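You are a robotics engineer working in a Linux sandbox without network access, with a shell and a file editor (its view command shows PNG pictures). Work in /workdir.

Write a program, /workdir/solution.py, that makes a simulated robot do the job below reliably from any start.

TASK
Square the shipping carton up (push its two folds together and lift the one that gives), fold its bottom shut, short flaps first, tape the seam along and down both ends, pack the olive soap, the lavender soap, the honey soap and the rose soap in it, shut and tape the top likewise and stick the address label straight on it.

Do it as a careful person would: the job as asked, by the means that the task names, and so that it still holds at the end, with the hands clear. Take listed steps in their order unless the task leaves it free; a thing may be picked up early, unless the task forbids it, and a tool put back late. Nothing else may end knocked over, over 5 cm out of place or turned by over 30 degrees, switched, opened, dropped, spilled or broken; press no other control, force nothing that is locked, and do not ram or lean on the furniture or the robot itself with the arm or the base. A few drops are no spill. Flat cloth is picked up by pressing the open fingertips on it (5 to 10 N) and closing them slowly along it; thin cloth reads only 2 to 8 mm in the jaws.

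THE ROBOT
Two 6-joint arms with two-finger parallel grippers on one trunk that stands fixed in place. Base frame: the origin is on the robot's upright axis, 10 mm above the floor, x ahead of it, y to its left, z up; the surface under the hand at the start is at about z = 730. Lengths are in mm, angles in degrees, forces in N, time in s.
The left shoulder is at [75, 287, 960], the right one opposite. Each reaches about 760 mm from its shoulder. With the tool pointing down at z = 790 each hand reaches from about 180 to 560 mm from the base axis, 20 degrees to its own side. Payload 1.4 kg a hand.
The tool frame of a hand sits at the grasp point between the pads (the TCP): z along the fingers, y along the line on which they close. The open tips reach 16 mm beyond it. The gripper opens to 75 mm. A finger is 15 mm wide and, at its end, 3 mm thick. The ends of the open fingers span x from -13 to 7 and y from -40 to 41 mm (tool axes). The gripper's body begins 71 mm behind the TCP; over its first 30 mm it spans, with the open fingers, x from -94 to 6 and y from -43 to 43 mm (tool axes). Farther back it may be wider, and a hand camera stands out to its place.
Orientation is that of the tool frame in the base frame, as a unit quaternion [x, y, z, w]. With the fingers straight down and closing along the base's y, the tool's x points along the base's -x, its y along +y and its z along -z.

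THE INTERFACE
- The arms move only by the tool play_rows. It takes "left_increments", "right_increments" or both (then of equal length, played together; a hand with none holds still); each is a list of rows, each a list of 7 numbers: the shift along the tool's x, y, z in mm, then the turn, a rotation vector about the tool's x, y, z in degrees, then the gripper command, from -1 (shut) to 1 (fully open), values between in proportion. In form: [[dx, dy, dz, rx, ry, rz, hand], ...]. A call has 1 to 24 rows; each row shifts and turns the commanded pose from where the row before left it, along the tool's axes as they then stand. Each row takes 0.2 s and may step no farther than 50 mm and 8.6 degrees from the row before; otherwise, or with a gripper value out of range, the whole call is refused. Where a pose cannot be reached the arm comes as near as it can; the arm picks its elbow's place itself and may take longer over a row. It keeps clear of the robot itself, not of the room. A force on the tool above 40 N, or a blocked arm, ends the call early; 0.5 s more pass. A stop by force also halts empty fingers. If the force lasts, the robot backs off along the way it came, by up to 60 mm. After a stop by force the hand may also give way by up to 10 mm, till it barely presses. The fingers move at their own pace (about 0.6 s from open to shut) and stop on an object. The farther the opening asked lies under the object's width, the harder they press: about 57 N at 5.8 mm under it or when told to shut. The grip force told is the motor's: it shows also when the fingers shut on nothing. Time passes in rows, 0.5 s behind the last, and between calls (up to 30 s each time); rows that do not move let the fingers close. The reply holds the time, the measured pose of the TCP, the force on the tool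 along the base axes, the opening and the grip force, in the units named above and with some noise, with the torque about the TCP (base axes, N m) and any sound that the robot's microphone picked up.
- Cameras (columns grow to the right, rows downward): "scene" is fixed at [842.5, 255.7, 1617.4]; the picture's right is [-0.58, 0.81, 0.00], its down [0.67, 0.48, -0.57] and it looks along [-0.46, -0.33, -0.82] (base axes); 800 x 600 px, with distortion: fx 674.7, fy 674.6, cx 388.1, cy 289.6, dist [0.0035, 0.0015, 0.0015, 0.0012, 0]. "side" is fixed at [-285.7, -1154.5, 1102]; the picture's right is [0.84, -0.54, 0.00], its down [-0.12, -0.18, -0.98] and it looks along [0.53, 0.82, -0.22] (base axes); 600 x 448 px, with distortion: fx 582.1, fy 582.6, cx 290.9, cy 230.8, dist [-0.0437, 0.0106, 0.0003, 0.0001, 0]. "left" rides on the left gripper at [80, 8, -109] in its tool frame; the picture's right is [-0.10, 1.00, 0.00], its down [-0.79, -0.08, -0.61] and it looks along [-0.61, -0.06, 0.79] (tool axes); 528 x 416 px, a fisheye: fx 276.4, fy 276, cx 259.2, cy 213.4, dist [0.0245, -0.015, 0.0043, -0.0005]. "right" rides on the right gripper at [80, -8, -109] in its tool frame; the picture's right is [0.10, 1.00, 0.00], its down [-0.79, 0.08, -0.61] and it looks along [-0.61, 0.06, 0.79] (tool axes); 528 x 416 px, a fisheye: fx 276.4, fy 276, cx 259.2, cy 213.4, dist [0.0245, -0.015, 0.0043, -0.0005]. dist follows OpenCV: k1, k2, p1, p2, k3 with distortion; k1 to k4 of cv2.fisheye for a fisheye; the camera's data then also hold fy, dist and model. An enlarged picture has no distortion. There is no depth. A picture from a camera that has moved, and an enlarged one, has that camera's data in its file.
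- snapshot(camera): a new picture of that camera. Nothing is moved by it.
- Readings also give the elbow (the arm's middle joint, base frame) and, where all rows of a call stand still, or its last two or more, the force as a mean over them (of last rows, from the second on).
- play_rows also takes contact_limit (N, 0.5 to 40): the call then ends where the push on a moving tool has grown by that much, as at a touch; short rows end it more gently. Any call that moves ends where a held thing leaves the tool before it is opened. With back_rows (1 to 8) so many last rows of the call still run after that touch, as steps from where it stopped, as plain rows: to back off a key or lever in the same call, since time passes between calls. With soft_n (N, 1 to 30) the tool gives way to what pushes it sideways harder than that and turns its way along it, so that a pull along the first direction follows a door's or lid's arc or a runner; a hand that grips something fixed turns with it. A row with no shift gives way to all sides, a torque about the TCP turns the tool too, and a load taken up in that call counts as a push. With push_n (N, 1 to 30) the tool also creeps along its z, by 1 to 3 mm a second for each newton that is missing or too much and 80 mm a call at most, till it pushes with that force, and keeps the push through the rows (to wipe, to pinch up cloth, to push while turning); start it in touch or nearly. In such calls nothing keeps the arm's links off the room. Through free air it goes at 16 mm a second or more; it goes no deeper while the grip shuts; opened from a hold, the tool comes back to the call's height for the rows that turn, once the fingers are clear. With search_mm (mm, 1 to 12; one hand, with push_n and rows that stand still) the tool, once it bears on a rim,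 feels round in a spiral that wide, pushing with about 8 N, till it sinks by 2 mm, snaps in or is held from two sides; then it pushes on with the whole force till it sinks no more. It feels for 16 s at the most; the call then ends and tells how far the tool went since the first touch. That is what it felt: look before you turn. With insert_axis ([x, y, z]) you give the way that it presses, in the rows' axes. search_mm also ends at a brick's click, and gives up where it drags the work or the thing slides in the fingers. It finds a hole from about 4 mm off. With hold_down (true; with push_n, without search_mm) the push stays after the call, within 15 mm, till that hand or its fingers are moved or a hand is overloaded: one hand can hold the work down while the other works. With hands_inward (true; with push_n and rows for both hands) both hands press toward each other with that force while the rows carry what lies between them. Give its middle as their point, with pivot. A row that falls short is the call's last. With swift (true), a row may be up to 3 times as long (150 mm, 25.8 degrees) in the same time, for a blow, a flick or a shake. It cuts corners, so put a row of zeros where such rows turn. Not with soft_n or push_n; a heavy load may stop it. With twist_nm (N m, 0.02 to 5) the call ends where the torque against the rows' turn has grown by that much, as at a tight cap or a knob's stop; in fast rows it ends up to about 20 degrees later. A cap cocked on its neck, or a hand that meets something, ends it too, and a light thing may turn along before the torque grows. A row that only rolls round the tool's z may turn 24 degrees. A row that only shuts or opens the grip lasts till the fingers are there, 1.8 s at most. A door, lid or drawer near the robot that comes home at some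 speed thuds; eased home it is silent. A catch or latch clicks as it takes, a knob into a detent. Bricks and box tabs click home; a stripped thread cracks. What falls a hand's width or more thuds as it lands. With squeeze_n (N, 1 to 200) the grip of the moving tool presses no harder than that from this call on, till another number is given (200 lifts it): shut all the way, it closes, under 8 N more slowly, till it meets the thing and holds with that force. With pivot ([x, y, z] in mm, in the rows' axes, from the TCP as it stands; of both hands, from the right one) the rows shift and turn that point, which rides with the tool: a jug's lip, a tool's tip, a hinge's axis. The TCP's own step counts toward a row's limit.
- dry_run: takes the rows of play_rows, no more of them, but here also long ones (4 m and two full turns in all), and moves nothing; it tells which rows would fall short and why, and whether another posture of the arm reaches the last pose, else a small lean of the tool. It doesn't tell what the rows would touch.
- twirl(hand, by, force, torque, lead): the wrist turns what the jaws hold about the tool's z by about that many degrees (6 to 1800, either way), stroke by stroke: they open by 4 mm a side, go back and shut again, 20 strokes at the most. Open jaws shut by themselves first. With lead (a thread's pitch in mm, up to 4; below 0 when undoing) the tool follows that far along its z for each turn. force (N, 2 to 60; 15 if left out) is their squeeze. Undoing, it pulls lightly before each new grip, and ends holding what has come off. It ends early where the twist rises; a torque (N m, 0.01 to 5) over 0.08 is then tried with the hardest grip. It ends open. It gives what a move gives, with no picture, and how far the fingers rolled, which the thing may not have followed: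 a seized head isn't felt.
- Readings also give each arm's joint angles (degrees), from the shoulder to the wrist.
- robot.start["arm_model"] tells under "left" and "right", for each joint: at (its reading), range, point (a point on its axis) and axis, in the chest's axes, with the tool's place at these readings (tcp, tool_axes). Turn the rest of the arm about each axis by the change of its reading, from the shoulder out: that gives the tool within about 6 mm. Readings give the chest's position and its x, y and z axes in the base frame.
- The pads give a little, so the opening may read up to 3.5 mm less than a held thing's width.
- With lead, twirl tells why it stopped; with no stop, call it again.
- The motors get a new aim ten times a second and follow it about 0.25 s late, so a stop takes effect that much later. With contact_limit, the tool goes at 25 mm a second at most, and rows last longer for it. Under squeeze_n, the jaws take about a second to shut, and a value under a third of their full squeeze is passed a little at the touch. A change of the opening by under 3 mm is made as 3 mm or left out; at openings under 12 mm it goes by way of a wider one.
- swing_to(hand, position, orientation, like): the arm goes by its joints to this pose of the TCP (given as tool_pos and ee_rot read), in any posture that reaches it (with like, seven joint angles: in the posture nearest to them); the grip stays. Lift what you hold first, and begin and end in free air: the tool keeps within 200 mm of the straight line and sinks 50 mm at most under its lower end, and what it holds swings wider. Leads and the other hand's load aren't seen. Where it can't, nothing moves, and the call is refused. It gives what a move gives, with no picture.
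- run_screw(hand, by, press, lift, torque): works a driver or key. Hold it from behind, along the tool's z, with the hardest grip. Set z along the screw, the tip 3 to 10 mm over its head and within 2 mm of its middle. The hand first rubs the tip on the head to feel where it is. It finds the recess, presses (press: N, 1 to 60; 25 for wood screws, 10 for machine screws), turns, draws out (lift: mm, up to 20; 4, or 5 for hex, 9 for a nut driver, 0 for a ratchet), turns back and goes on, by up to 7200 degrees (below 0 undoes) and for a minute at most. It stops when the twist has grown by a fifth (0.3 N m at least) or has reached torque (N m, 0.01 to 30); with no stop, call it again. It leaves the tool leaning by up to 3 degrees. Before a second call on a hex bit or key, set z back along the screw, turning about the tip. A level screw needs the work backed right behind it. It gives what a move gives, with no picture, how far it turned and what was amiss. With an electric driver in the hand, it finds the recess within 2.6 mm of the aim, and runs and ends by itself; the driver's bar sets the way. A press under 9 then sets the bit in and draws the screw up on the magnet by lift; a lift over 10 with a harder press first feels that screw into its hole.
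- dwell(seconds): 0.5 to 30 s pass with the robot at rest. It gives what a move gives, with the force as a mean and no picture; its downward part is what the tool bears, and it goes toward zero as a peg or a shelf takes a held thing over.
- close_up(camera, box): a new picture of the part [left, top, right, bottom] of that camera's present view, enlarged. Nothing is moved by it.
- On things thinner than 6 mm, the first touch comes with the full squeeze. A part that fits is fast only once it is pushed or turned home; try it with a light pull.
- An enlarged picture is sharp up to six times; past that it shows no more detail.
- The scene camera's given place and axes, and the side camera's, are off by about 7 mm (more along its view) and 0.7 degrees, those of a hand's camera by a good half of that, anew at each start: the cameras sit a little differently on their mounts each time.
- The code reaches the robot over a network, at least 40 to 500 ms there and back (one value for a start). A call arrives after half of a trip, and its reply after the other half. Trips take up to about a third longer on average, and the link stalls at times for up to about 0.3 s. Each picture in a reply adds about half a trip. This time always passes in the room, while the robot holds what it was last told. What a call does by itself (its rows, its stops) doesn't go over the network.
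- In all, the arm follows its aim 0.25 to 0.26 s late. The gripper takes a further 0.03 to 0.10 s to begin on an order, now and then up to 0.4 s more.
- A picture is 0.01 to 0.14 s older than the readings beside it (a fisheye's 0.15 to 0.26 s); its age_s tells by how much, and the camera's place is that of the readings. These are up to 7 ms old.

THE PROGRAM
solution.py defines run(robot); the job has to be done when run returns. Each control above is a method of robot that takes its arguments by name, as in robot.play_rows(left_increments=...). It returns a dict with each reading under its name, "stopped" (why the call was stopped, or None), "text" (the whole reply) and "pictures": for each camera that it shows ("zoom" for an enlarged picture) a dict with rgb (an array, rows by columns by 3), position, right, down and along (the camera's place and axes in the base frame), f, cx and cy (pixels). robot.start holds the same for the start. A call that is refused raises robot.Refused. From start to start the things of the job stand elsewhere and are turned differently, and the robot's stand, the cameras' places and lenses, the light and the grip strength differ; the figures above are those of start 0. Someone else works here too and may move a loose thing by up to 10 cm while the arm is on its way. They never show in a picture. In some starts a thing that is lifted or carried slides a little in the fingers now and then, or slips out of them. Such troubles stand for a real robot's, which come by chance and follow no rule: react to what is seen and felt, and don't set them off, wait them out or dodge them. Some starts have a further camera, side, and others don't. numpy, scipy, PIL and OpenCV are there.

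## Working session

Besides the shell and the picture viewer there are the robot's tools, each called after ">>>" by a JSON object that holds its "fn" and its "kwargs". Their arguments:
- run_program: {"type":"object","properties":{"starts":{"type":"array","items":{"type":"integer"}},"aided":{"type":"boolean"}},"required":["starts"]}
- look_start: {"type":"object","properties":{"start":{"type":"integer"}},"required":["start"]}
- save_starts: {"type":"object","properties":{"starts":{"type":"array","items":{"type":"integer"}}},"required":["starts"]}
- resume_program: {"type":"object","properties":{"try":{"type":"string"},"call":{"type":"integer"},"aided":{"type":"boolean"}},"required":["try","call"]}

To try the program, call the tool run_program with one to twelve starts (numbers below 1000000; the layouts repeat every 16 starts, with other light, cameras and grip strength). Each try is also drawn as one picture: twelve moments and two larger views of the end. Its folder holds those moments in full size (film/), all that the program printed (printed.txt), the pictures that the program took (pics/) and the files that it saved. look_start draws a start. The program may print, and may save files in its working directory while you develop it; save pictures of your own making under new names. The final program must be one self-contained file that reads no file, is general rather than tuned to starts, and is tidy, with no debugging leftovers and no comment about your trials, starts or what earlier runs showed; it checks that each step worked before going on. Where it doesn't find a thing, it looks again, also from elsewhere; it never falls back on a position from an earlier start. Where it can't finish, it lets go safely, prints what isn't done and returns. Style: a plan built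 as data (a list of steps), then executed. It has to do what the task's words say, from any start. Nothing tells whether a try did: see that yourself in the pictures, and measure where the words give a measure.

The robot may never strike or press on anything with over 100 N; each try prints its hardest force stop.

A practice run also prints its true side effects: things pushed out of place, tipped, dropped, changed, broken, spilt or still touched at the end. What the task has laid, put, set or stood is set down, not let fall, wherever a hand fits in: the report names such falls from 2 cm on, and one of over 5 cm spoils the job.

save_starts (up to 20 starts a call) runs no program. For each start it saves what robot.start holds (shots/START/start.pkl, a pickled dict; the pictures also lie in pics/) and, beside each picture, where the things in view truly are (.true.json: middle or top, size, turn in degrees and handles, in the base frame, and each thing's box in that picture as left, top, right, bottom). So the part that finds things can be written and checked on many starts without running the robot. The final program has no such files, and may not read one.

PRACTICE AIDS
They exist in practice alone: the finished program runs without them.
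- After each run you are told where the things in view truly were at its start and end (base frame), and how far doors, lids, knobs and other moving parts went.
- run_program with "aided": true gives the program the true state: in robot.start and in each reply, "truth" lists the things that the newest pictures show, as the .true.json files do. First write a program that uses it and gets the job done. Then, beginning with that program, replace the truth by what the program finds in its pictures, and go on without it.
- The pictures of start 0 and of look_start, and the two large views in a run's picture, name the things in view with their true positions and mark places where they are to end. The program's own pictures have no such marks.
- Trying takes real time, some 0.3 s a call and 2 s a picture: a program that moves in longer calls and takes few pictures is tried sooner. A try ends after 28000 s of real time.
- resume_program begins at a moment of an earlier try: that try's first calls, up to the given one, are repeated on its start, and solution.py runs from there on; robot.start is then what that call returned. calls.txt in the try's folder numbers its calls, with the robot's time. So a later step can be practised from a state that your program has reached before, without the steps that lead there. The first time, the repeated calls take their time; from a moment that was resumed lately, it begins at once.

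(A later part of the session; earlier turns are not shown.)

```bash
cd /workdir && cat src/b_rig.py src/c_cal.py
```

```text
# ---------------------------------------------------------------- the robot

def camera_pose(picture):
    R = np.column_stack([picture["right"], picture["down"], picture["along"]])
    return pose(picture["position"], Rotation.from_matrix(R).as_matrix())


class View:
    """A picture together with the place and lens of its camera."""

    def __init__(self, picture, place):
        self.rgb = np.ascontiguousarray(picture["rgb"])
        self.place = place
        self.focal = vec(picture["f"], picture.get("fy", picture["f"]))
        self.centre = vec(picture["cx"], picture["cy"])
        self.fisheye = picture.get("model") == "fisheye"
        self.dist = picture.get("dist")

    def stretch(self, t):
        k = self.dist
        return 1 + t**2 * (k[0] + t**2 * (k[1] + t**2 * (k[2] + t**2 * k[3])))

    def project(self, points):
        p = apply(inv(self.place), points)
        if self.fisheye:
            r = np.maximum(np.hypot(p[..., 0], p[..., 1]), 1e-9)
            t = np.minimum(np.arctan2(r, p[..., 2]), 1.7)
            scale = t * self.stretch(t) / r
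        else:
            scale = 1 / np.maximum(p[..., 2], 1.0)
        return p[..., :2] * scale[..., None] * self.focal + self.centre

    def own_rays(self, pixels):
        a = (np.asarray(pixels, float) - self.centre) / self.focal
        r = np.maximum(np.linalg.norm(a, axis=-1, keepdims=True), 1e-9)
        t = np.arctan(r)
        if self.fisheye:
            for _ in range(8):
                t = r / self.stretch(t)
        return np.concatenate([a / r * np.sin(t), np.cos(t)], axis=-1)

    def rays(self, pixels):
        return self.own_rays(pixels) @ self.place[:3, :3].T

    def on_level(self, pixels, z):
        d = self.rays(pixels)
        return self.place[:3, 3] + d * (z - self.place[2, 3]) / np.minimum(d[..., 2:], -1e-3)

    def sample(self, points, image=None):
        """Colours (or another layer's values) seen at a 2-D array of points; zero outside the picture."""
        uv = self.project(points).astype(np.float32)
        return cv2.remap(self.rgb if image is None else image, uv[..., 0], uv[..., 1], cv2.INTER_LINEAR)


class Hand:
    """One arm: what it was last told, and how its true pose differs from the motors' readings."""

    def __init__(self, side, reading):
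        self.side = side
        self.offsets = np.zeros(6)
        self.mount = None
        self.mount_error = np.eye(4)
        self.note(reading)
        self.aim = self.read
        self.pressing_at = None
        self.opening = self.width
        self.load = NO_LOAD
        self.burden = (np.zeros(3), TIP)

    def note(self, reading):
        side = self.side
        self.joints = joints_read(side, reading)
        self.read = forward(side, self.joints)
        self.read[:3, 3] = reading[side + "_tool_pos"]
        self.force = vec(*reading.get(side + "_mean force", reading[side + "_wrist_force"]))
        self.moment = vec(*reading[side + "_moment"])
        self.width = reading[side + "_gripper_width"]

    def to_true(self, T):
        q = inverse(self.side, T)[0] + self.offsets
        return forward(self.side, q + sag(self.side, q))

    def to_read(self, T):
        q = inverse(self.side, T)[0]
        return forward(self.side, np.clip(q - sag(self.side, q) - self.offsets, JOINT_LOW + 0.5, JOINT_HIGH - 0.5))

    @property
    def pose(self):
        return self.to_true(self.read)

    @property
    def goal(self):
        return self.to_true(self.aim) if self.pressing_at is None else self.pressing_at


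class Rig:
    """Moves the hands through true poses, round what is known to stand on the table, and takes pictures."""

    def __init__(self, robot):
        self.robot = robot
        self.hands = {side: Hand(side, robot.start) for side in SIDES}
        self.reply = robot.start
        self.table = 740.0
        self.things = {}

    def __getitem__(self, side):
        return self.hands[side]

    def note(self, reply):
        self.reply = reply
        for hand in self.hands.values():
            hand.note(reply)

    def solids(self, *without):
        return [BEAM] + [solid for name, own in self.things.items() if name not in without for solid in own]

    def room(self, side, *without, more=()):
        """What one hand has to keep clear of: the table, the things on it and the other arm."""
        other = self[OTHER[side]]
        return Room(self.table, self.solids(*without) + list(more), bulk(other.side, other.joints, other.load))

    def move(self, paths, speed=150.0, spin=40.0, push=None, opening=None, **options):
        """Take each hand through its poses (mm and degrees a second), exerting the forces in push on the way
        and coming gradually to a new opening.

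        Tells why it stopped early, if so."""
        paths = {side: np.reshape(path, (-1, 4, 4)) for side, path in paths.items()}
        for side, path in paths.items():
            hand = self[side]
            hand.pressing_at = path[-1]
            forces, at = (push or {}).get(side, (np.zeros(3), TIP))
            paths[side] = [lean(side, T, [(F, at), hand.burden])
                           for T, F in zip(path, np.broadcast_to(forces, (len(path), 3)))]
        aims = {side: [self[side].aim] for side in paths}
        for k in range(max(map(len, paths.values()))):
            legs = {side: (aims[side][-1], self[side].to_read(path[min(k, len(path) - 1)]))
                    for side, path in paths.items()}
            spans = np.array([apart(*leg) for leg in legs.values()])
            n = max(1, math.ceil((spans / (0.2 * min(speed, 240), 0.2 * min(spin, 42))).max()))
            for side, leg in legs.items():
                aims[side] += [blend(*leg, (i + 1) / n) for i in range(n)]
        n = len(aims[side]) - 1
        change = {side: 0 if opening is None else (opening - self[side].opening) / n for side in paths}
        for first in range(0, n, 24):
            parts = {side: aims[side][first:first + 25] for side in paths}
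            rows = {side + "_increments": [self.row(side, A, B, change[side]) for A, B in zip(part, part[1:])]
                    for side, part in parts.items()}
            self.note(self.robot.play_rows(**rows, **options))
            stopped = self.reply["stopped"]
            for side, part in parts.items():
                hand = self[side]
                if not stopped:
                    hand.aim = part[-1]
                else:
                    hand.aim = self.nearest(part, hand.read) if "contact_limit" in options else hand.read
                    hand.pressing_at = None
            if stopped:
                return stopped
        return None

    def row(self, side, A, B, wider=0.0):
        step = inv(A) @ B
        self[side].opening += wider
        grip = np.clip(self[side].opening / 37.5 - 1, -1, 1)
        return [float(v) for v in (*step[:3, 3], *logr(step[:3, :3]), grip)]

    @staticmethod
    def nearest(part, T):
        between = [blend(A, B, s) for A, B in zip(part, part[1:]) for s in np.linspace(0, 1, 12)]
        return min(between, key=lambda A: sum(apart(A, T)))

    def swing(self, goals, **options):
        """Go through the poses by the joints."""
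        stages = {side: inverse(side, np.array([self[side].goal, *np.reshape(T, (-1, 4, 4))]))[0]
                  for side, T in goals.items()}
        paths = {side: [] for side in goals}
        for k in range(min(map(len, stages.values())) - 1):
            n, worst = 1, 1.0
            while worst >= 1:
                n = math.ceil(n * worst)
                legs = {side: forward(side, np.linspace(q[k], q[k + 1], n + 1)) for side, q in stages.items()}
                worst = max((vec(*apart(A, B)) / (45, 8)).max() for leg in legs.values() for A, B in zip(leg, leg[1:]))
            for side, leg in legs.items():
                paths[side] += list(leg[1:])
        return self.move(paths, **{"speed": 240, "spin": 42, **options})

    def travel(self, side, T, *without, **options):
        """Go to a pose by a way that is clear."""
        hand = self[side]
        way = self.room(side, *without).route(side, hand.goal, T, max(hand.opening, hand.width), hand.load)
        return self.swing({side: way}, **options)

    def ease_off(self, *sides):
        self.move({side: self[side].goal for side in sides}, speed=80)

    def grip(self, openings, squeeze=200):
        for side, opening in openings.items():
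            self[side].opening = opening
        rows = {side + "_increments": [self.row(side, np.eye(4), np.eye(4))] * 2 for side in openings}
        self.note(self.robot.play_rows(**rows, squeeze_n=squeeze))

    def rest(self, seconds=0.5):
        self.note(self.robot.dwell(seconds=seconds))

    def look(self, side, box=None):
        if box is None:
            picture = self.robot.snapshot(camera=side)["pictures"][side]
        else:
            picture = self.robot.close_up(camera=side, box=[int(v) for v in box])["pictures"]["zoom"]
        hand = self[side]
        read = camera_pose(picture) @ inv(hand.mount)
        view = View(picture, hand.to_true(read) @ hand.mount @ hand.mount_error)
        view.side, view.read = side, read
        return view


# ---------------------------------------------------------------- self-calibration

SURVEY_JOINTS = [  # the right arm's; the left one mirrors them
    (-5, -12, 118, 72, 0, 0), (-30, 5, 95, 70, 25, -45), (-28, 20, 85, 70, 35, -95), (-5, 22, 95, 35, 0, -60),
    (22, 5, 125, 5, -5, -15), (28, -18, 150, -15, -35, 20), (15, -25, 130, 20, -45, 60), (20, 12, 90, 60, -40, 95),
    (25, 20, 90, 68, -10, 50), (10, -10, 125, 60, 25, 10), (-15, -20, 150, 5, 45, -30), (0, -25, 120, 50, 10, 0),
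]


def survey_pose(side, q):
    return forward(side, vec(*q) * (1 if side == "right" else vec(-1, 1, 1, 1, -1, -1)))


def own_hand_mask(view, mount):
    """Pixels of a hand camera that are not taken up by that hand."""
    mask = np.full(view.rgb.shape[:2], 255, np.uint8)
    tool = view.place @ inv(mount)
    blocks = [[(x, y, z) for x, z in ((10, -66), (-100, -66), (10, -105), (-100, -105), (-5, -200), (-90, -200))
               for y in (a, a + 20)] for a in range(-90, 90, 20)]
    for s in (-1, 1):
        blocks.append([(x, s * y, z) for x, y, z in ((10, 33, 22), (10, 45, 22), (-16, 33, 22), (-16, 45, 22),
                                                     (0, 33, -75), (0, 85, -75), (-85, 33, -75), (-85, 85, -75))])
    for block in blocks:
        cv2.fillConvexPoly(mask, cv2.convexHull(view.project(apply(tool, block)).astype(np.int32)), 0)
    v, u = np.indices(mask.shape)
    mask[np.hypot(u - view.centre[0], v - view.centre[1]) > 1.05 * view.focal[0]] = 0
    return mask


def features(view, mount):
    grey = cv2.cvtColor(view.rgb, cv2.COLOR_RGB2GRAY)
    points, marks = cv2.SIFT_create(1500, contrastThreshold=0.02).detectAndCompute(grey, own_hand_mask(view, mount))
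    if len(points) < 2:
        return np.zeros((2, 3)), np.zeros((2, 128), np.float32)
    return view.own_rays(np.array([p.pt for p in points]) - 0.25), np.sqrt(marks / marks.sum(1, keepdims=True))


def match(first, second):
    likeness = first[1] @ second[1].T
    rows = np.arange(len(likeness))
    best = likeness.argmax(1)
    mutual = likeness.argmax(0)[best] == rows
    top = likeness[rows, best]
    likeness[rows, best] = 0
    good = mutual & (1 - top < 0.5 * (1 - likeness.max(1)))
    return first[0][good], second[0][best[good]]


def grid(xs, ys, z):
    return np.stack([*np.meshgrid(xs, ys, indexing="ij"), np.full((len(xs), len(ys)), float(z))], axis=-1)


def peak(scores):
    """Place of the highest score, to a fraction of a cell; None if it lies on the border."""
    i, j = np.unravel_index(scores.argmax(), scores.shape)
    if not (0 < i < scores.shape[0] - 1 and 0 < j < scores.shape[1] - 1):
        return None
    fine = [(a - c) / (2 * (a - 2 * b + c) - 1e-9) for a, b, c in (scores[i - 1:i + 2, j], scores[i, j - 1:j + 2])]
    return vec(i, j) + fine


def table_matches(rig, views, height):
    """Patches of the bare table's mottling that two views have in common."""
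    cell, half, reach = 2.5, 10, 8
    points = grid(np.arange(120, 900, cell), np.arange(-850, 650, cell), height)
    spots = [(i, j) for i in range(20, len(points) - 20, 14) for j in range(20, points.shape[1] - 20, 14)]
    grains, bare = [], []
    for view in views:
        rgb = view.sample(points).astype(np.float32)
        light = np.log(rgb.sum(2) + 15)
        grain = cv2.GaussianBlur(light, (0, 0), 0.8) - cv2.GaussianBlur(light, (0, 0), 3)
        away = points - view.place[:3, 3]
        plain = ((view.sample(points, own_hand_mask(view, rig[view.side].mount)) == 255) & (np.abs(grain) < 0.08)
                 & (rgb[..., 0] < 1.25 * rgb[..., 2]) & (np.hypot(away[..., 0], away[..., 1]) < -1.6 * away[..., 2]))
        grains.append(grain * plain)
        bare.append(cv2.erode(plain.astype(np.uint8), np.ones((2 * half + 5,) * 2)))
    found = []
    for i, j in spots:
        seeing = [k for k in range(len(views)) if bare[k][i, j]]
        seeing.sort(key=lambda k: np.linalg.norm(views[k].place[:3, 3] - points[i, j]))
        for n, b in enumerate(seeing[1:]):
            a, wide = seeing[n // 2], half + reach
            scores = cv2.matchTemplate(grains[b][i - wide:i + wide + 1, j - wide:j + wide + 1],
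                                       grains[a][i - half:i + half + 1, j - half:j + half + 1], cv2.TM_CCOEFF_NORMED)
            at = peak(scores)
            if at is not None and scores.max() > 0.55:
                ends = (points[i, j], points[i, j] + cell * np.append(at - reach, 0))
                found.append((a, b, *(unit(apply(inv(views[k].place), p))[None] for k, p in zip((a, b), ends))))
    return found


def stack_matches(pairs):
    first, second = (np.concatenate([np.full(len(p[2]), p[k]) for p in pairs]) for k in (0, 1))
    return first, second, np.concatenate([p[2] for p in pairs]), np.concatenate([p[3] for p in pairs])


def ray_misses(places, others, matches, height):
    """By how many pixels matched rays fail to meet: anywhere, or on the level of the given height."""
    A, B = places[matches[0]], others[matches[1]]
    a, b = np.einsum("nij,nj->ni", A[:, :3, :3], matches[2]), np.einsum("nij,nj->ni", B[:, :3, :3], matches[3])
    base = A[:, :3, 3] - B[:, :3, 3]
    if height is None:
        na, nb = np.cross(base, a), np.cross(base, b)
        return (276 * (na * b).sum(1) / np.sqrt((na**2).sum(1) + (nb**2).sum(1) + 1e-9))[:, None]
    la, lb = (height - A[:, 2, 3:]) / a[:, 2:], (height - B[:, 2, 3:]) / b[:, 2:]
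    return 276 * (base + a * la - b * lb)[:, :2] / np.hypot(la, lb)


def calibrate(rig, views, height):
    """Find the joints' zero errors, the cameras' seats and the table's height that make all pictures agree."""
    found = [features(view, rig[view.side].mount) for view in views]
    pairs = [(i, j, *match(found[i], found[j])) for i in range(len(views)) for j in range(i)]
    sets = [(stack_matches([(i, j, a[::1 + len(a) // 60], b[::1 + len(a) // 60]) for i, j, a, b in pairs]), False)]
    n = len(views)
    arm = np.array([SIDES.index(view.side) for view in views])
    joints = [inverse(view.side, view.read)[0] for view in views]
    joints = [q + sag(view.side, q) for view, q in zip(views, joints)]
    # Unknowns: six zero errors and a seat for each arm, the play of the joints in each view, the table's height.
    spread = np.r_[np.tile([1.5, 0.7, 0.7, 2, 2, 2, 2.5, 2.5, 4, 0.4, 0.4, 0.4], 2), np.full(6 * n, 0.1), 30]
    prior = 1 / spread**2
    share = np.zeros((12 * n + 1, len(spread)))
    for k in range(n):
        share[12 * k:12 * k + 12, 12 * arm[k]:12 * arm[k] + 12] = np.eye(12)
        share[12 * k:12 * k + 6, 24 + 6 * k:30 + 6 * k] = np.eye(6)
    share[-1, -1] = 1

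    def places(errors):
        return np.array([forward(view.side, q + e[:6]) @ rig[view.side].mount @ pose(e[6:9], rotv(e[9:]))
                         for view, q, e in zip(views, joints, errors)])

    def improve(x, scale):
        errors = (share @ x)[:-1].reshape(n, 12)
        now, nudged = places(errors), [places(errors + 0.01 * d) for d in np.eye(12)]
        normal, pull = np.zeros((12 * n + 1,) * 2), np.zeros(12 * n + 1)
        for matches, on_table in sets:
            z = height + x[-1] if on_table else None
            miss = ray_misses(now, now, matches, z)
            moved = [ray_misses(P, now, matches, z) for P in nudged] + [ray_misses(now, P, matches, z) for P in nudged]
            moved.append(ray_misses(now, now, matches, z + 0.01) if on_table else miss)
            slopes = (np.stack(moved, axis=-1) - miss[..., None]) / 0.01
            weighted = slopes / (1 + (miss**2).sum(1) / scale**2)[:, None, None]
            pair = matches[0] * n + matches[1]
            for p in np.unique(pair):
                own = np.r_[12 * (p // n) + np.arange(12), 12 * (p % n) + np.arange(12), 12 * n]
                w = weighted[pair == p].reshape(-1, 25).T
                normal[np.ix_(own, own)] += w @ slopes[pair == p].reshape(-1, 25)
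                pull[own] += w @ miss[pair == p].ravel()
        x = x - np.linalg.solve(share.T @ normal @ share + np.diag(prior), share.T @ pull + prior * x)
        for view, place in zip(views, places((share @ x)[:-1].reshape(n, 12))):
            view.place = place
        return x

    x = np.zeros(len(spread))
    for scale in (20, 12, 8, 5, 3, 2, 1, 1):
        x = improve(x, scale)
    for scales in ((6, 3, 1.5, 1), (1, 0.7, 0.7)):
        sets[1:] = [(stack_matches(table_matches(rig, views, height + x[-1])), True)]
        for scale in scales:
            x = improve(x, scale)
    for side, values in zip(SIDES, x[:24].reshape(2, 12)):
        rig[side].offsets = values[:6]
        rig[side].mount_error = pose(values[6:9], rotv(values[9:]))
    now = np.array([view.place for view in views])
    return height + x[-1], len(sets[1][0][0]), np.median(np.abs(ray_misses(now, now, sets[1][0], height + x[-1])))


def survey(rig):
    for side in SIDES:
        rig[side].mount = inv(rig[side].read) @ camera_pose(rig.robot.snapshot(camera=side)["pictures"][side])
    views = []
    for q in SURVEY_JOINTS:
        rig.swing({side: survey_pose(side, q) for side in SIDES})
        rig.rest()
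        for side in SIDES:
            view = rig.look(side)
            view.seat = inv(rig[side].read) @ view.read @ rig[side].mount
            views.append(view)
    for side in SIDES:
        own = [view for view in views if view.side == side]
        seats = np.array([view.seat for view in own])
        mount = pose(seats[:, :3, 3].mean(0), Rotation.from_matrix(seats[:, :3, :3]).mean().as_matrix())
        for view in own:
            view.read = view.read @ rig[side].mount @ inv(mount)
        rig[side].mount = mount
    return views, calibrate(rig, views, 740)
```

```bash
cd /workdir && cat src/e_job.py src/f_flaps.py src/g_tape.py
```

```text
# ---------------------------------------------------------------- what is known of the work

SIGHTS = np.array([turn(Z, way) @ turn(X, -90 - steep) @ turn(Z, roll) @ shift(0, 0, -1) @ turn(X, -14)
                   for way in range(0, 360, 15) for steep in (30, 42, 54, 66, 78) for roll in range(-90, 91, 30)])


class Job:
    def __init__(self, robot):
        self.rig = Rig(robot)
        self.box, self.rim, self.flaps = None, None, [0, 0, 0, 0]
        self.gun = self.gun_home = self.held = None
        self.soaps, self.packed = {}, []
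        self.edges = np.array([[1.0, 0, -230], [0, -1.0, 440]])

    def inland(self, points):
        """How far points lie inside the table's edges."""
        return (np.asarray(points)[..., :2] @ self.edges[:, :2].T + self.edges[:, 2]).min(-1)

    def watch(self, side, points, steep=60, far=380):
        """Bring a hand's camera to where it sees some points well."""
        rig, hand = self.rig, self.rig[side]
        room = rig.room(side)
        cameras = np.concatenate([SIGHTS] * 3)
        reach = np.repeat(vec(1, 0.85, 1.2) * far, len(SIGHTS))
        slopes = np.degrees(np.arcsin(cameras[:, 2, 3]))
        cameras[:, :3, 3] = np.mean(points, 0) + cameras[:, :3, 3] * reach[:, None]
        poses = cameras @ inv(hand.mount)
        q, margin = inverse(side, poses)
        dislike = np.abs(q - hand.joints).max(1) / 30 + np.abs(slopes - steep) / 4 + np.abs(reach - far) / 40
        fit = margin > 4
        dislike = dislike[fit] + 20 * hidden(cameras[fit, :3, 3], np.array(points), room.other).mean(1)
        dislike += np.maximum(0, 45 - room.clearance(side, q[fit], 75)) / 3
        rig.travel(side, room.choose(side, poses[fit, None], "a good view", 75, dislike=dislike)[0])
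        if hand.opening < 70:
            rig.grip({side: 75})
        rig.rest()

    def free(self, side):
        """Take a hand up and out of the other's way."""
        poses = [survey_pose(side, (a, b, 110, 65, 0, 0)) for a in (0, -20, -40) for b in (-10, -30)]
        hand = self.rig[side]
        self.rig.travel(side, self.rig.room(side).choose(side, np.array(poses)[:, None], "its rest", 75, hand.load,
                                                         np.arange(6.0))[0])

    def note_box(self, box=None, flaps=None):
        self.box = self.box if box is None else box
        self.flaps = self.flaps if flaps is None else list(flaps)
        self.rig.things["carton"] = carton_solids(self.box, self.rim, self.flaps)

    def see_box(self, *sides):
        self.note_box()
        corners = apply(self.box, [(x, y, self.rim) for x in (-110, 0, 110) for y in (-75, 75)])
        views = []
        for side in sides:
            self.watch(side, corners)
            views.append(self.rig.look(side))
        self.note_box(*fit_box(self, views))

    def see_gun(self):
        self.watch("right", apply(self.gun, [(-70, 0, 30), (110, 20, 50), (200, -20, 30)]), 70, 350)
        self.gun = fit_gun(self, [self.rig.look("right")])
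        self.rig.things["gun"] = gun_solids(self.gun)

    def note_soap(self, name, soap):
        self.soaps[name] = soap
        self.rig.things[name] = soap_solids(soap)

    def see_soap(self, name, side="left"):
        self.watch(side, apply(self.soaps[name], SOAP_OUTLINE), 66, 300)
        self.note_soap(name, fit_soap(self, name, [self.rig.look(side)]))


# ---------------------------------------------------------------- the standing carton and its flaps
# Its frame lies on the table under its middle, x along the seam. Flaps 0 to 3 stand at +x, +y, -x and -y.

RIM_BOTTOM_UP, RIM_UPRIGHT = 167.0, 95.0  # heights of the long flaps' upper creases
RAMP = ((0, 0, 7.5), (12, 0, 7), (26, 2, 5.5), (40, 6, 4.5), (55, 11, 4), (68, 15, 4))  # flap angle, hand's turn, force


def flap_frame(box, k, rim):
    """The middle of a flap's crease, x inward and z up."""
    return box @ turn(Z, 180 + 90 * k) @ (shift(-75, 0, rim) if k % 2 else shift(-110, 0, rim - 4))


def carton_solids(box, rim, angles):
    return [block(box, (-114, -79, 0), (114, 79, rim))] + [
        block(flap_frame(box, k, rim) @ turn(Y, angle), (-6, -half, 0), (2, half, 75))
        for k, (angle, half) in enumerate(zip(angles, (72, 107) * 2))]


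def ramp_push(flap, end, strength):
    """The forces that a flap takes along such a way."""
    stages = [(0, 0)] * 2 + [(force, 14) for *_, force in RAMP] + [(5, 90 - a) for a in np.linspace(80, end, 3)]
    return np.array([flap[:3, :3] @ rotv(Y * -slant) @ -Z * force * strength for force, slant in stages])


def ramp_paths(flap, places, end):
    """Ways to fold a flap by its top edge under a sloping side of the shut fingers.

    The push is so steep that the light carton stays put."""
    corners = FINGERS[:28, :3] @ np.swapaxes(ATTITUDES, 1, 2)
    tips = corners[np.arange(len(corners)), (corners[:, :8] @ vec(sn(25), 0, -cs(25))).argmax(1)]
    behind = corners[:, 8:] - tips[:, None]
    slopes = np.degrees(np.arctan2(behind[..., 2], behind[..., 0]))
    paths = []
    for k in np.flatnonzero(np.abs(slopes.min(1) - 27) < 4):
        ramp = behind[k, slopes[k].argmin()]
        ramp = 17 * ramp / math.hypot(ramp[0], ramp[2])
        path = [pose(rotv(Y * a) @ (-4, 0, 75), rotv(Y * flatter)) @ pose(-tips[k] - ramp, ATTITUDES[k])
                for a, flatter, _ in RAMP]
        path += [pose(rotv(Y * a) @ (-4, -ramp[1], 57), rotv(Y * flatter)) @ pose(-tips[k], ATTITUDES[k])
                 for a, flatter in np.linspace((80, 15), (end, 0), 3)]
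        path = np.array([shift(0, 0, up) @ path[0] for up in (40, 8)] + path)
        paths += [flap @ shift(0, place, 0) @ path for place in places]
    return np.array(paths)


class Ramp:
    """One hand's way over one flap."""

    def __init__(self, job, side, k, places, end, strength, solids, until=None):
        self.rig, self.side, self.done = job.rig, side, 1
        flap = flap_frame(job.box, k, job.rim)
        paths = ramp_paths(flap, places, end)
        self.path = job.rig.room(side, "carton", more=solids).choose(side, paths, "a flap", until=until,
                                                                     dislike=8 * paths[:, 0, 2, 2])
        self.forces = ramp_push(flap, end, strength)
        job.rig[side].opening = 0
        job.rig.travel(side, self.path[0])

    def go(self, until=11):
        part = slice(self.done, until)
        self.rig.move({self.side: self.path[part]}, speed=40, push={self.side: (self.forces[part], TIP)})
        self.done = until


def astride(box, rim, k, angle, roll, place, tilt):
    """The tool with a standing flap between its pads."""
    return flap_frame(box, k, rim) @ turn(Y, angle) @ touching(vec(-2, place, 48), rotv(X * tilt) @ axes(-Z, roll * X))


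def set_box(job, target):
    """Slide the open carton to where both hands work well on it."""
    rig = job.rig
    ways = [(k, roll, place, tilt) for k in (1, 3) for roll in (1, -1) for place in (0, -35, 35) for tilt in range(-45, 46, 15)]
    grasps = np.array([astride(np.eye(4), job.rim, way[0], job.flaps[way[0]], *way[1:]) for way in ways])
    stops = [shift(0, 0, 55) @ job.box] + [blend(job.box, target, s) for s in (0, 0.5, 1)] + [shift(0, 0, 55) @ target]
    paths = np.array(stops) @ grasps[:, None]
    dislike = vec(*(abs(place) / 15 + abs(tilt) / 15 for *_, place, tilt in ways))
    shorts = carton_solids(job.box, job.rim, job.flaps)[1::2]
    marks = np.array([np.minimum(Room(rig.table, rig.solids("carton")).ease(side, paths, 46),
                                 Room(rig.table, shorts).ease(side, paths[:, :2], 46)) for side in SIDES])
    if marks.max() < 1:
        raise Trouble("no hand can slide the carton")
    best = np.unravel_index(np.where(marks < 1, -99, marks - dislike).argmax(), marks.shape)
    side, path = SIDES[best[0]], paths[best[1]]
    job.free(OTHER[side])
    rig[side].opening = 46
    rig.travel(side, path[0])
    rig.move({side: path[1]}, speed=80)
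    rig.grip({side: 0})
    rig.move({side: [shift(0, 0, 3) @ path[2], path[3]]}, speed=80, spin=25)
    rig.grip({side: 36})
    rig.move({side: path[4]})
    job.box = target
    job.see_box(side)


def fold_short(job, k):
    rig = job.rig
    solids = carton_solids(job.box, job.rim, job.flaps)
    ahead = solids[3] if k == 0 else block(job.box, (60, -79, 0), (114, 79, job.rim - 4))
    job.free("left")
    Ramp(job, "right", k, (0,) if k == 0 else (-15, 0), 118, 1.0, [solids[2], solids[4], ahead]).go()
    rig.rest(1.5)
    rig.move({"right": shift(0, 0, 70) @ rig["right"].goal})
    job.flaps[k] = 75
    job.see_box("right")
    check(job.flaps[k] > 55, "a short flap has not taken its fold")


def wedge_poses(box, rim):
    """Poses that hold both short flaps down, one with the fingertips and one with the heel of the fingers."""
    poses = []
    for roll, skew in product(range(-12, 25, 6), range(-24, 17, 8)):
        R = rotv(Z * skew) @ rotv(X * roll) @ rotv(Y * 33) @ down()
        tip, heel = R @ (-6, 0, 16), R @ (-94, 0, -52)
        poses += [box @ pose(vec(0, y, rim - 2) - (*(tip + heel)[:2] / 2, heel[2]), R) for y in range(15, 41, 5)]
    return np.array(poses)


def fold_long(job):
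    rig, rim = job.rig, job.rim
    poses = wedge_poses(job.box, rim)
    beside = carton_solids(job.box, rim, (90, -8, 90, 45))[2::2]
    wedge = rig.room("right", "carton", more=beside).choose("right", np.stack([shift(0, 0, 90) @ poses, poses], 1),
                                                            "the short flaps", dislike=8 * poses[:, 2, 2])
    rig["right"].opening = 0
    rig.travel("right", wedge[0])
    rig.move({"right": wedge[1]}, speed=60, push={"right": (-6 * Z, (-50, 0, -18))})
    DEV(job, "wedge")
    body = block(job.box, (-114, -79, 0), (114, 79, rim - 25))
    near = Ramp(job, "left", 3, (70, 85), 90, 1.4, [rig.things["carton"][2], body], 7)
    near.go(7)
    DEV(job, "near55")
    rig.move({"right": wedge[0]}, speed=80)
    rig.move({"right": shift(0, -120, 0) @ wedge[0]})
    near.go()
    job.flaps = [90, 0, 90, 90]
    job.see_box("right")
    body = block(job.box, (-114, -79, 0), (114, 79, rim - 25))
    Ramp(job, "right", 1, (20, 40), 90, 1.4, [body]).go()
    DEV(job, "both")
    rig.rest(1.0)
    rig.move({side: shift(0, 0, 80) @ rig[side].goal for side in SIDES}, speed=80)
    job.note_box(flaps=(88, 53, 88, 53))
    job.free("right")
    job.see_box("left")
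    check(min(job.flaps[1::2]) > 40, "a long flap has not taken its fold")


# ---------------------------------------------------------------- the tape gun
# Its frame lies on the table under the handle's middle, x toward the roller.

ROLLER = vec(221, -39, 29)
ROLLER_RADIUS = 12.5
GUN_BALLS = np.array([(x, 0, 29, 20) for x in (-60, -25, 10, 45)] + [(195, -20, 29, 32)]
                     + [(114.5 + 30 * cs(a), 22.5 + 30 * sn(a), 29, 36) for a in range(0, 360, 60)])
GUN_GRASP = pose((32, 0, 25), rotv(Y * -20) @ axes(-Z, -Y))


def gun_solids(gun):
    return [block(gun, (-74, -12, 13), (55, 12, 45)), block(gun, (55, -50, 0), (234, 78, 55))]


def gun_at(box, x, z, pitch):
    """The gun with its roller's middle over the seam, set to be drawn toward -x; at pitch 0 its handle is upright."""
    return box @ touching(vec(x, 0, z), rotv(Y * -pitch) @ axes(-Y, X), ROLLER)


def take_gun(job):
    rig, hand = job.rig, job.rig["right"]
    job.see_gun()
    hand.opening = 60
    rig.travel("right", shift(0, 0, 70) @ job.gun @ GUN_GRASP)
    rig.move({"right": job.gun @ GUN_GRASP}, speed=80)
    rig.grip({"right": 0})
    check(17 < hand.width < 27, "the tape gun is not in the fingers")
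    del rig.things["gun"]
    job.held = inv(GUN_GRASP)
    hand.burden = (4.2 * Z, apply(job.held, (100, 10, 27)))
    rig.move({"right": shift(0, 0, 150) @ hand.goal}, speed=100)
    hand.load = np.c_[apply(job.held, GUN_BALLS[:, :3]), GUN_BALLS[:, 3]]


def put_gun_back(job):
    rig, hand = job.rig, job.rig["right"]
    home = job.gun_home @ inv(job.held)
    rig.travel("right", shift(0, 0, 90) @ home)
    rig.move({"right": shift(0, 0, 15) @ home}, speed=80)
    rig.move({"right": home}, speed=30)
    hand.burden, hand.load = (np.zeros(3), TIP), NO_LOAD
    rig.move({"right": home})
    rig.grip({"right": 60})
    rig.move({"right": shift(0, 0, 80) @ home})
    job.gun, job.held = job.gun_home, None
    rig.things["gun"] = gun_solids(job.gun)


def tape(job):
    rig, left = job.rig, job.rig["left"]
    top = job.box @ shift(0, 0, job.rim + 4)
    along, wall, r = top[:3, 0], 114 + ROLLER_RADIUS, ROLLER_RADIUS

    def draw(stops, force=np.zeros(3), speed=50):
        rig.move({"right": [gun_at(top, *stop) @ inv(job.held) for stop in stops]}, speed=speed,
                 push={"right": (force, apply(job.held, ROLLER))})

    def dev(tag):
        p = apply(rig["right"].pose @ job.held, ROLLER)
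        DEV(job, tag + ' roller ' + I(apply(inv(top), p)), 'right', p, 330)

    hold = [top @ touching(vec(-80, 0, up), rotv(Y * -40) @ axes(-Z, Y)) for up in (60, 30, 0)]
    left.opening = 64
    rig.travel("left", hold[0])
    rig.move({"left": hold[1]}, speed=50)
    for force in (14, 22):
        rig.move({"left": hold[2]}, speed=40, push={"left": (-force * Z, TIP)})
    job.note_box(flaps=(90, 90, 90, 90))
    rig.travel("right", gun_at(top, wall + 25, -55, -15) @ inv(job.held))
    draw([(wall, -55, -15)])
    draw([(wall, -55, -15), (wall, -12, -15)], -4 * along, 40)
    dev('wall')
    draw([(wall - 3, -10, -15), (wall - 5, 4, -10), (110, 10, 0)])
    draw([(104, r, 5), (10, r, 15)], -6 * Z)
    dev('half')

    ending = [gun_at(top, *stop) for stop in ((10, r, 15), (-40, r, 35), (-90, r, 52), (-wall, 0, 55), (-wall, -55, 55))]
    room = Room(rig.table, rig.solids("carton") + [s for gun in ending for s in gun_solids(gun)],
                sweep("right", ending @ inv(job.held)))
    ways = list(product((-85, -70, -55, -40), (35, 45, 55, 65), range(-75, 1, 15), range(0, 360, 30)))
    braces = np.array([top @ touching(vec(x, 58, 0), rotv(Z * way) @ rotv(Y * -tilt) @ down(roll)) for x, tilt, way, roll in ways])
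    low = (FINGERS[:, :3] @ braces[:, 2, :3].T).min(0) - 16 * braces[:, 2, 2]
    braces[:, 2, 3] -= low
    brace = room.choose("left", np.stack([shift(0, 0, 40) @ braces, braces], 1), "the carton's corner",
                        dislike=vec(*(tilt / 10 - x / 30 for x, tilt, *_ in ways)) + 50 * (low < -6))
    log('brace', I(apply(inv(top) @ brace[1], TIP)), I((inv(top) @ brace[1])[:3, 2] * 100), I((inv(top) @ brace[1])[:3, 0] * 100), room.ease('left', [brace]))
    rig.ease_off("left")
    rig.move({"left": pose(-40 * along) @ hold[0]})
    left.opening = 0
    rig.travel("left", brace[0])
    rig.move({"left": brace[1]}, speed=50)
    rig.move({"left": brace[1]}, push={"left": (-20 * Z, TIP)})
    draw([(-40, r, 35), (-90, r, 52)], -6 * Z)
    dev('end')
    draw([(-108, r, 54), (-wall + 2, 6, 55), (-wall - 2, -12, 55)])
    dev('round')
    draw([(-wall, -12, 55), (-wall, -55, 55)], 4 * along, 40)
    dev('down')
    draw([(-wall, -55, 30)], 2 * along)
    dev('turned')
    draw([(-wall - 40, -55, 15)])
    dev('off')
    rig.ease_off("left")
    rig.move({"left": brace[0]})
    job.free("left")
    draw([(-wall - 40, 40, 15)], speed=120)
```

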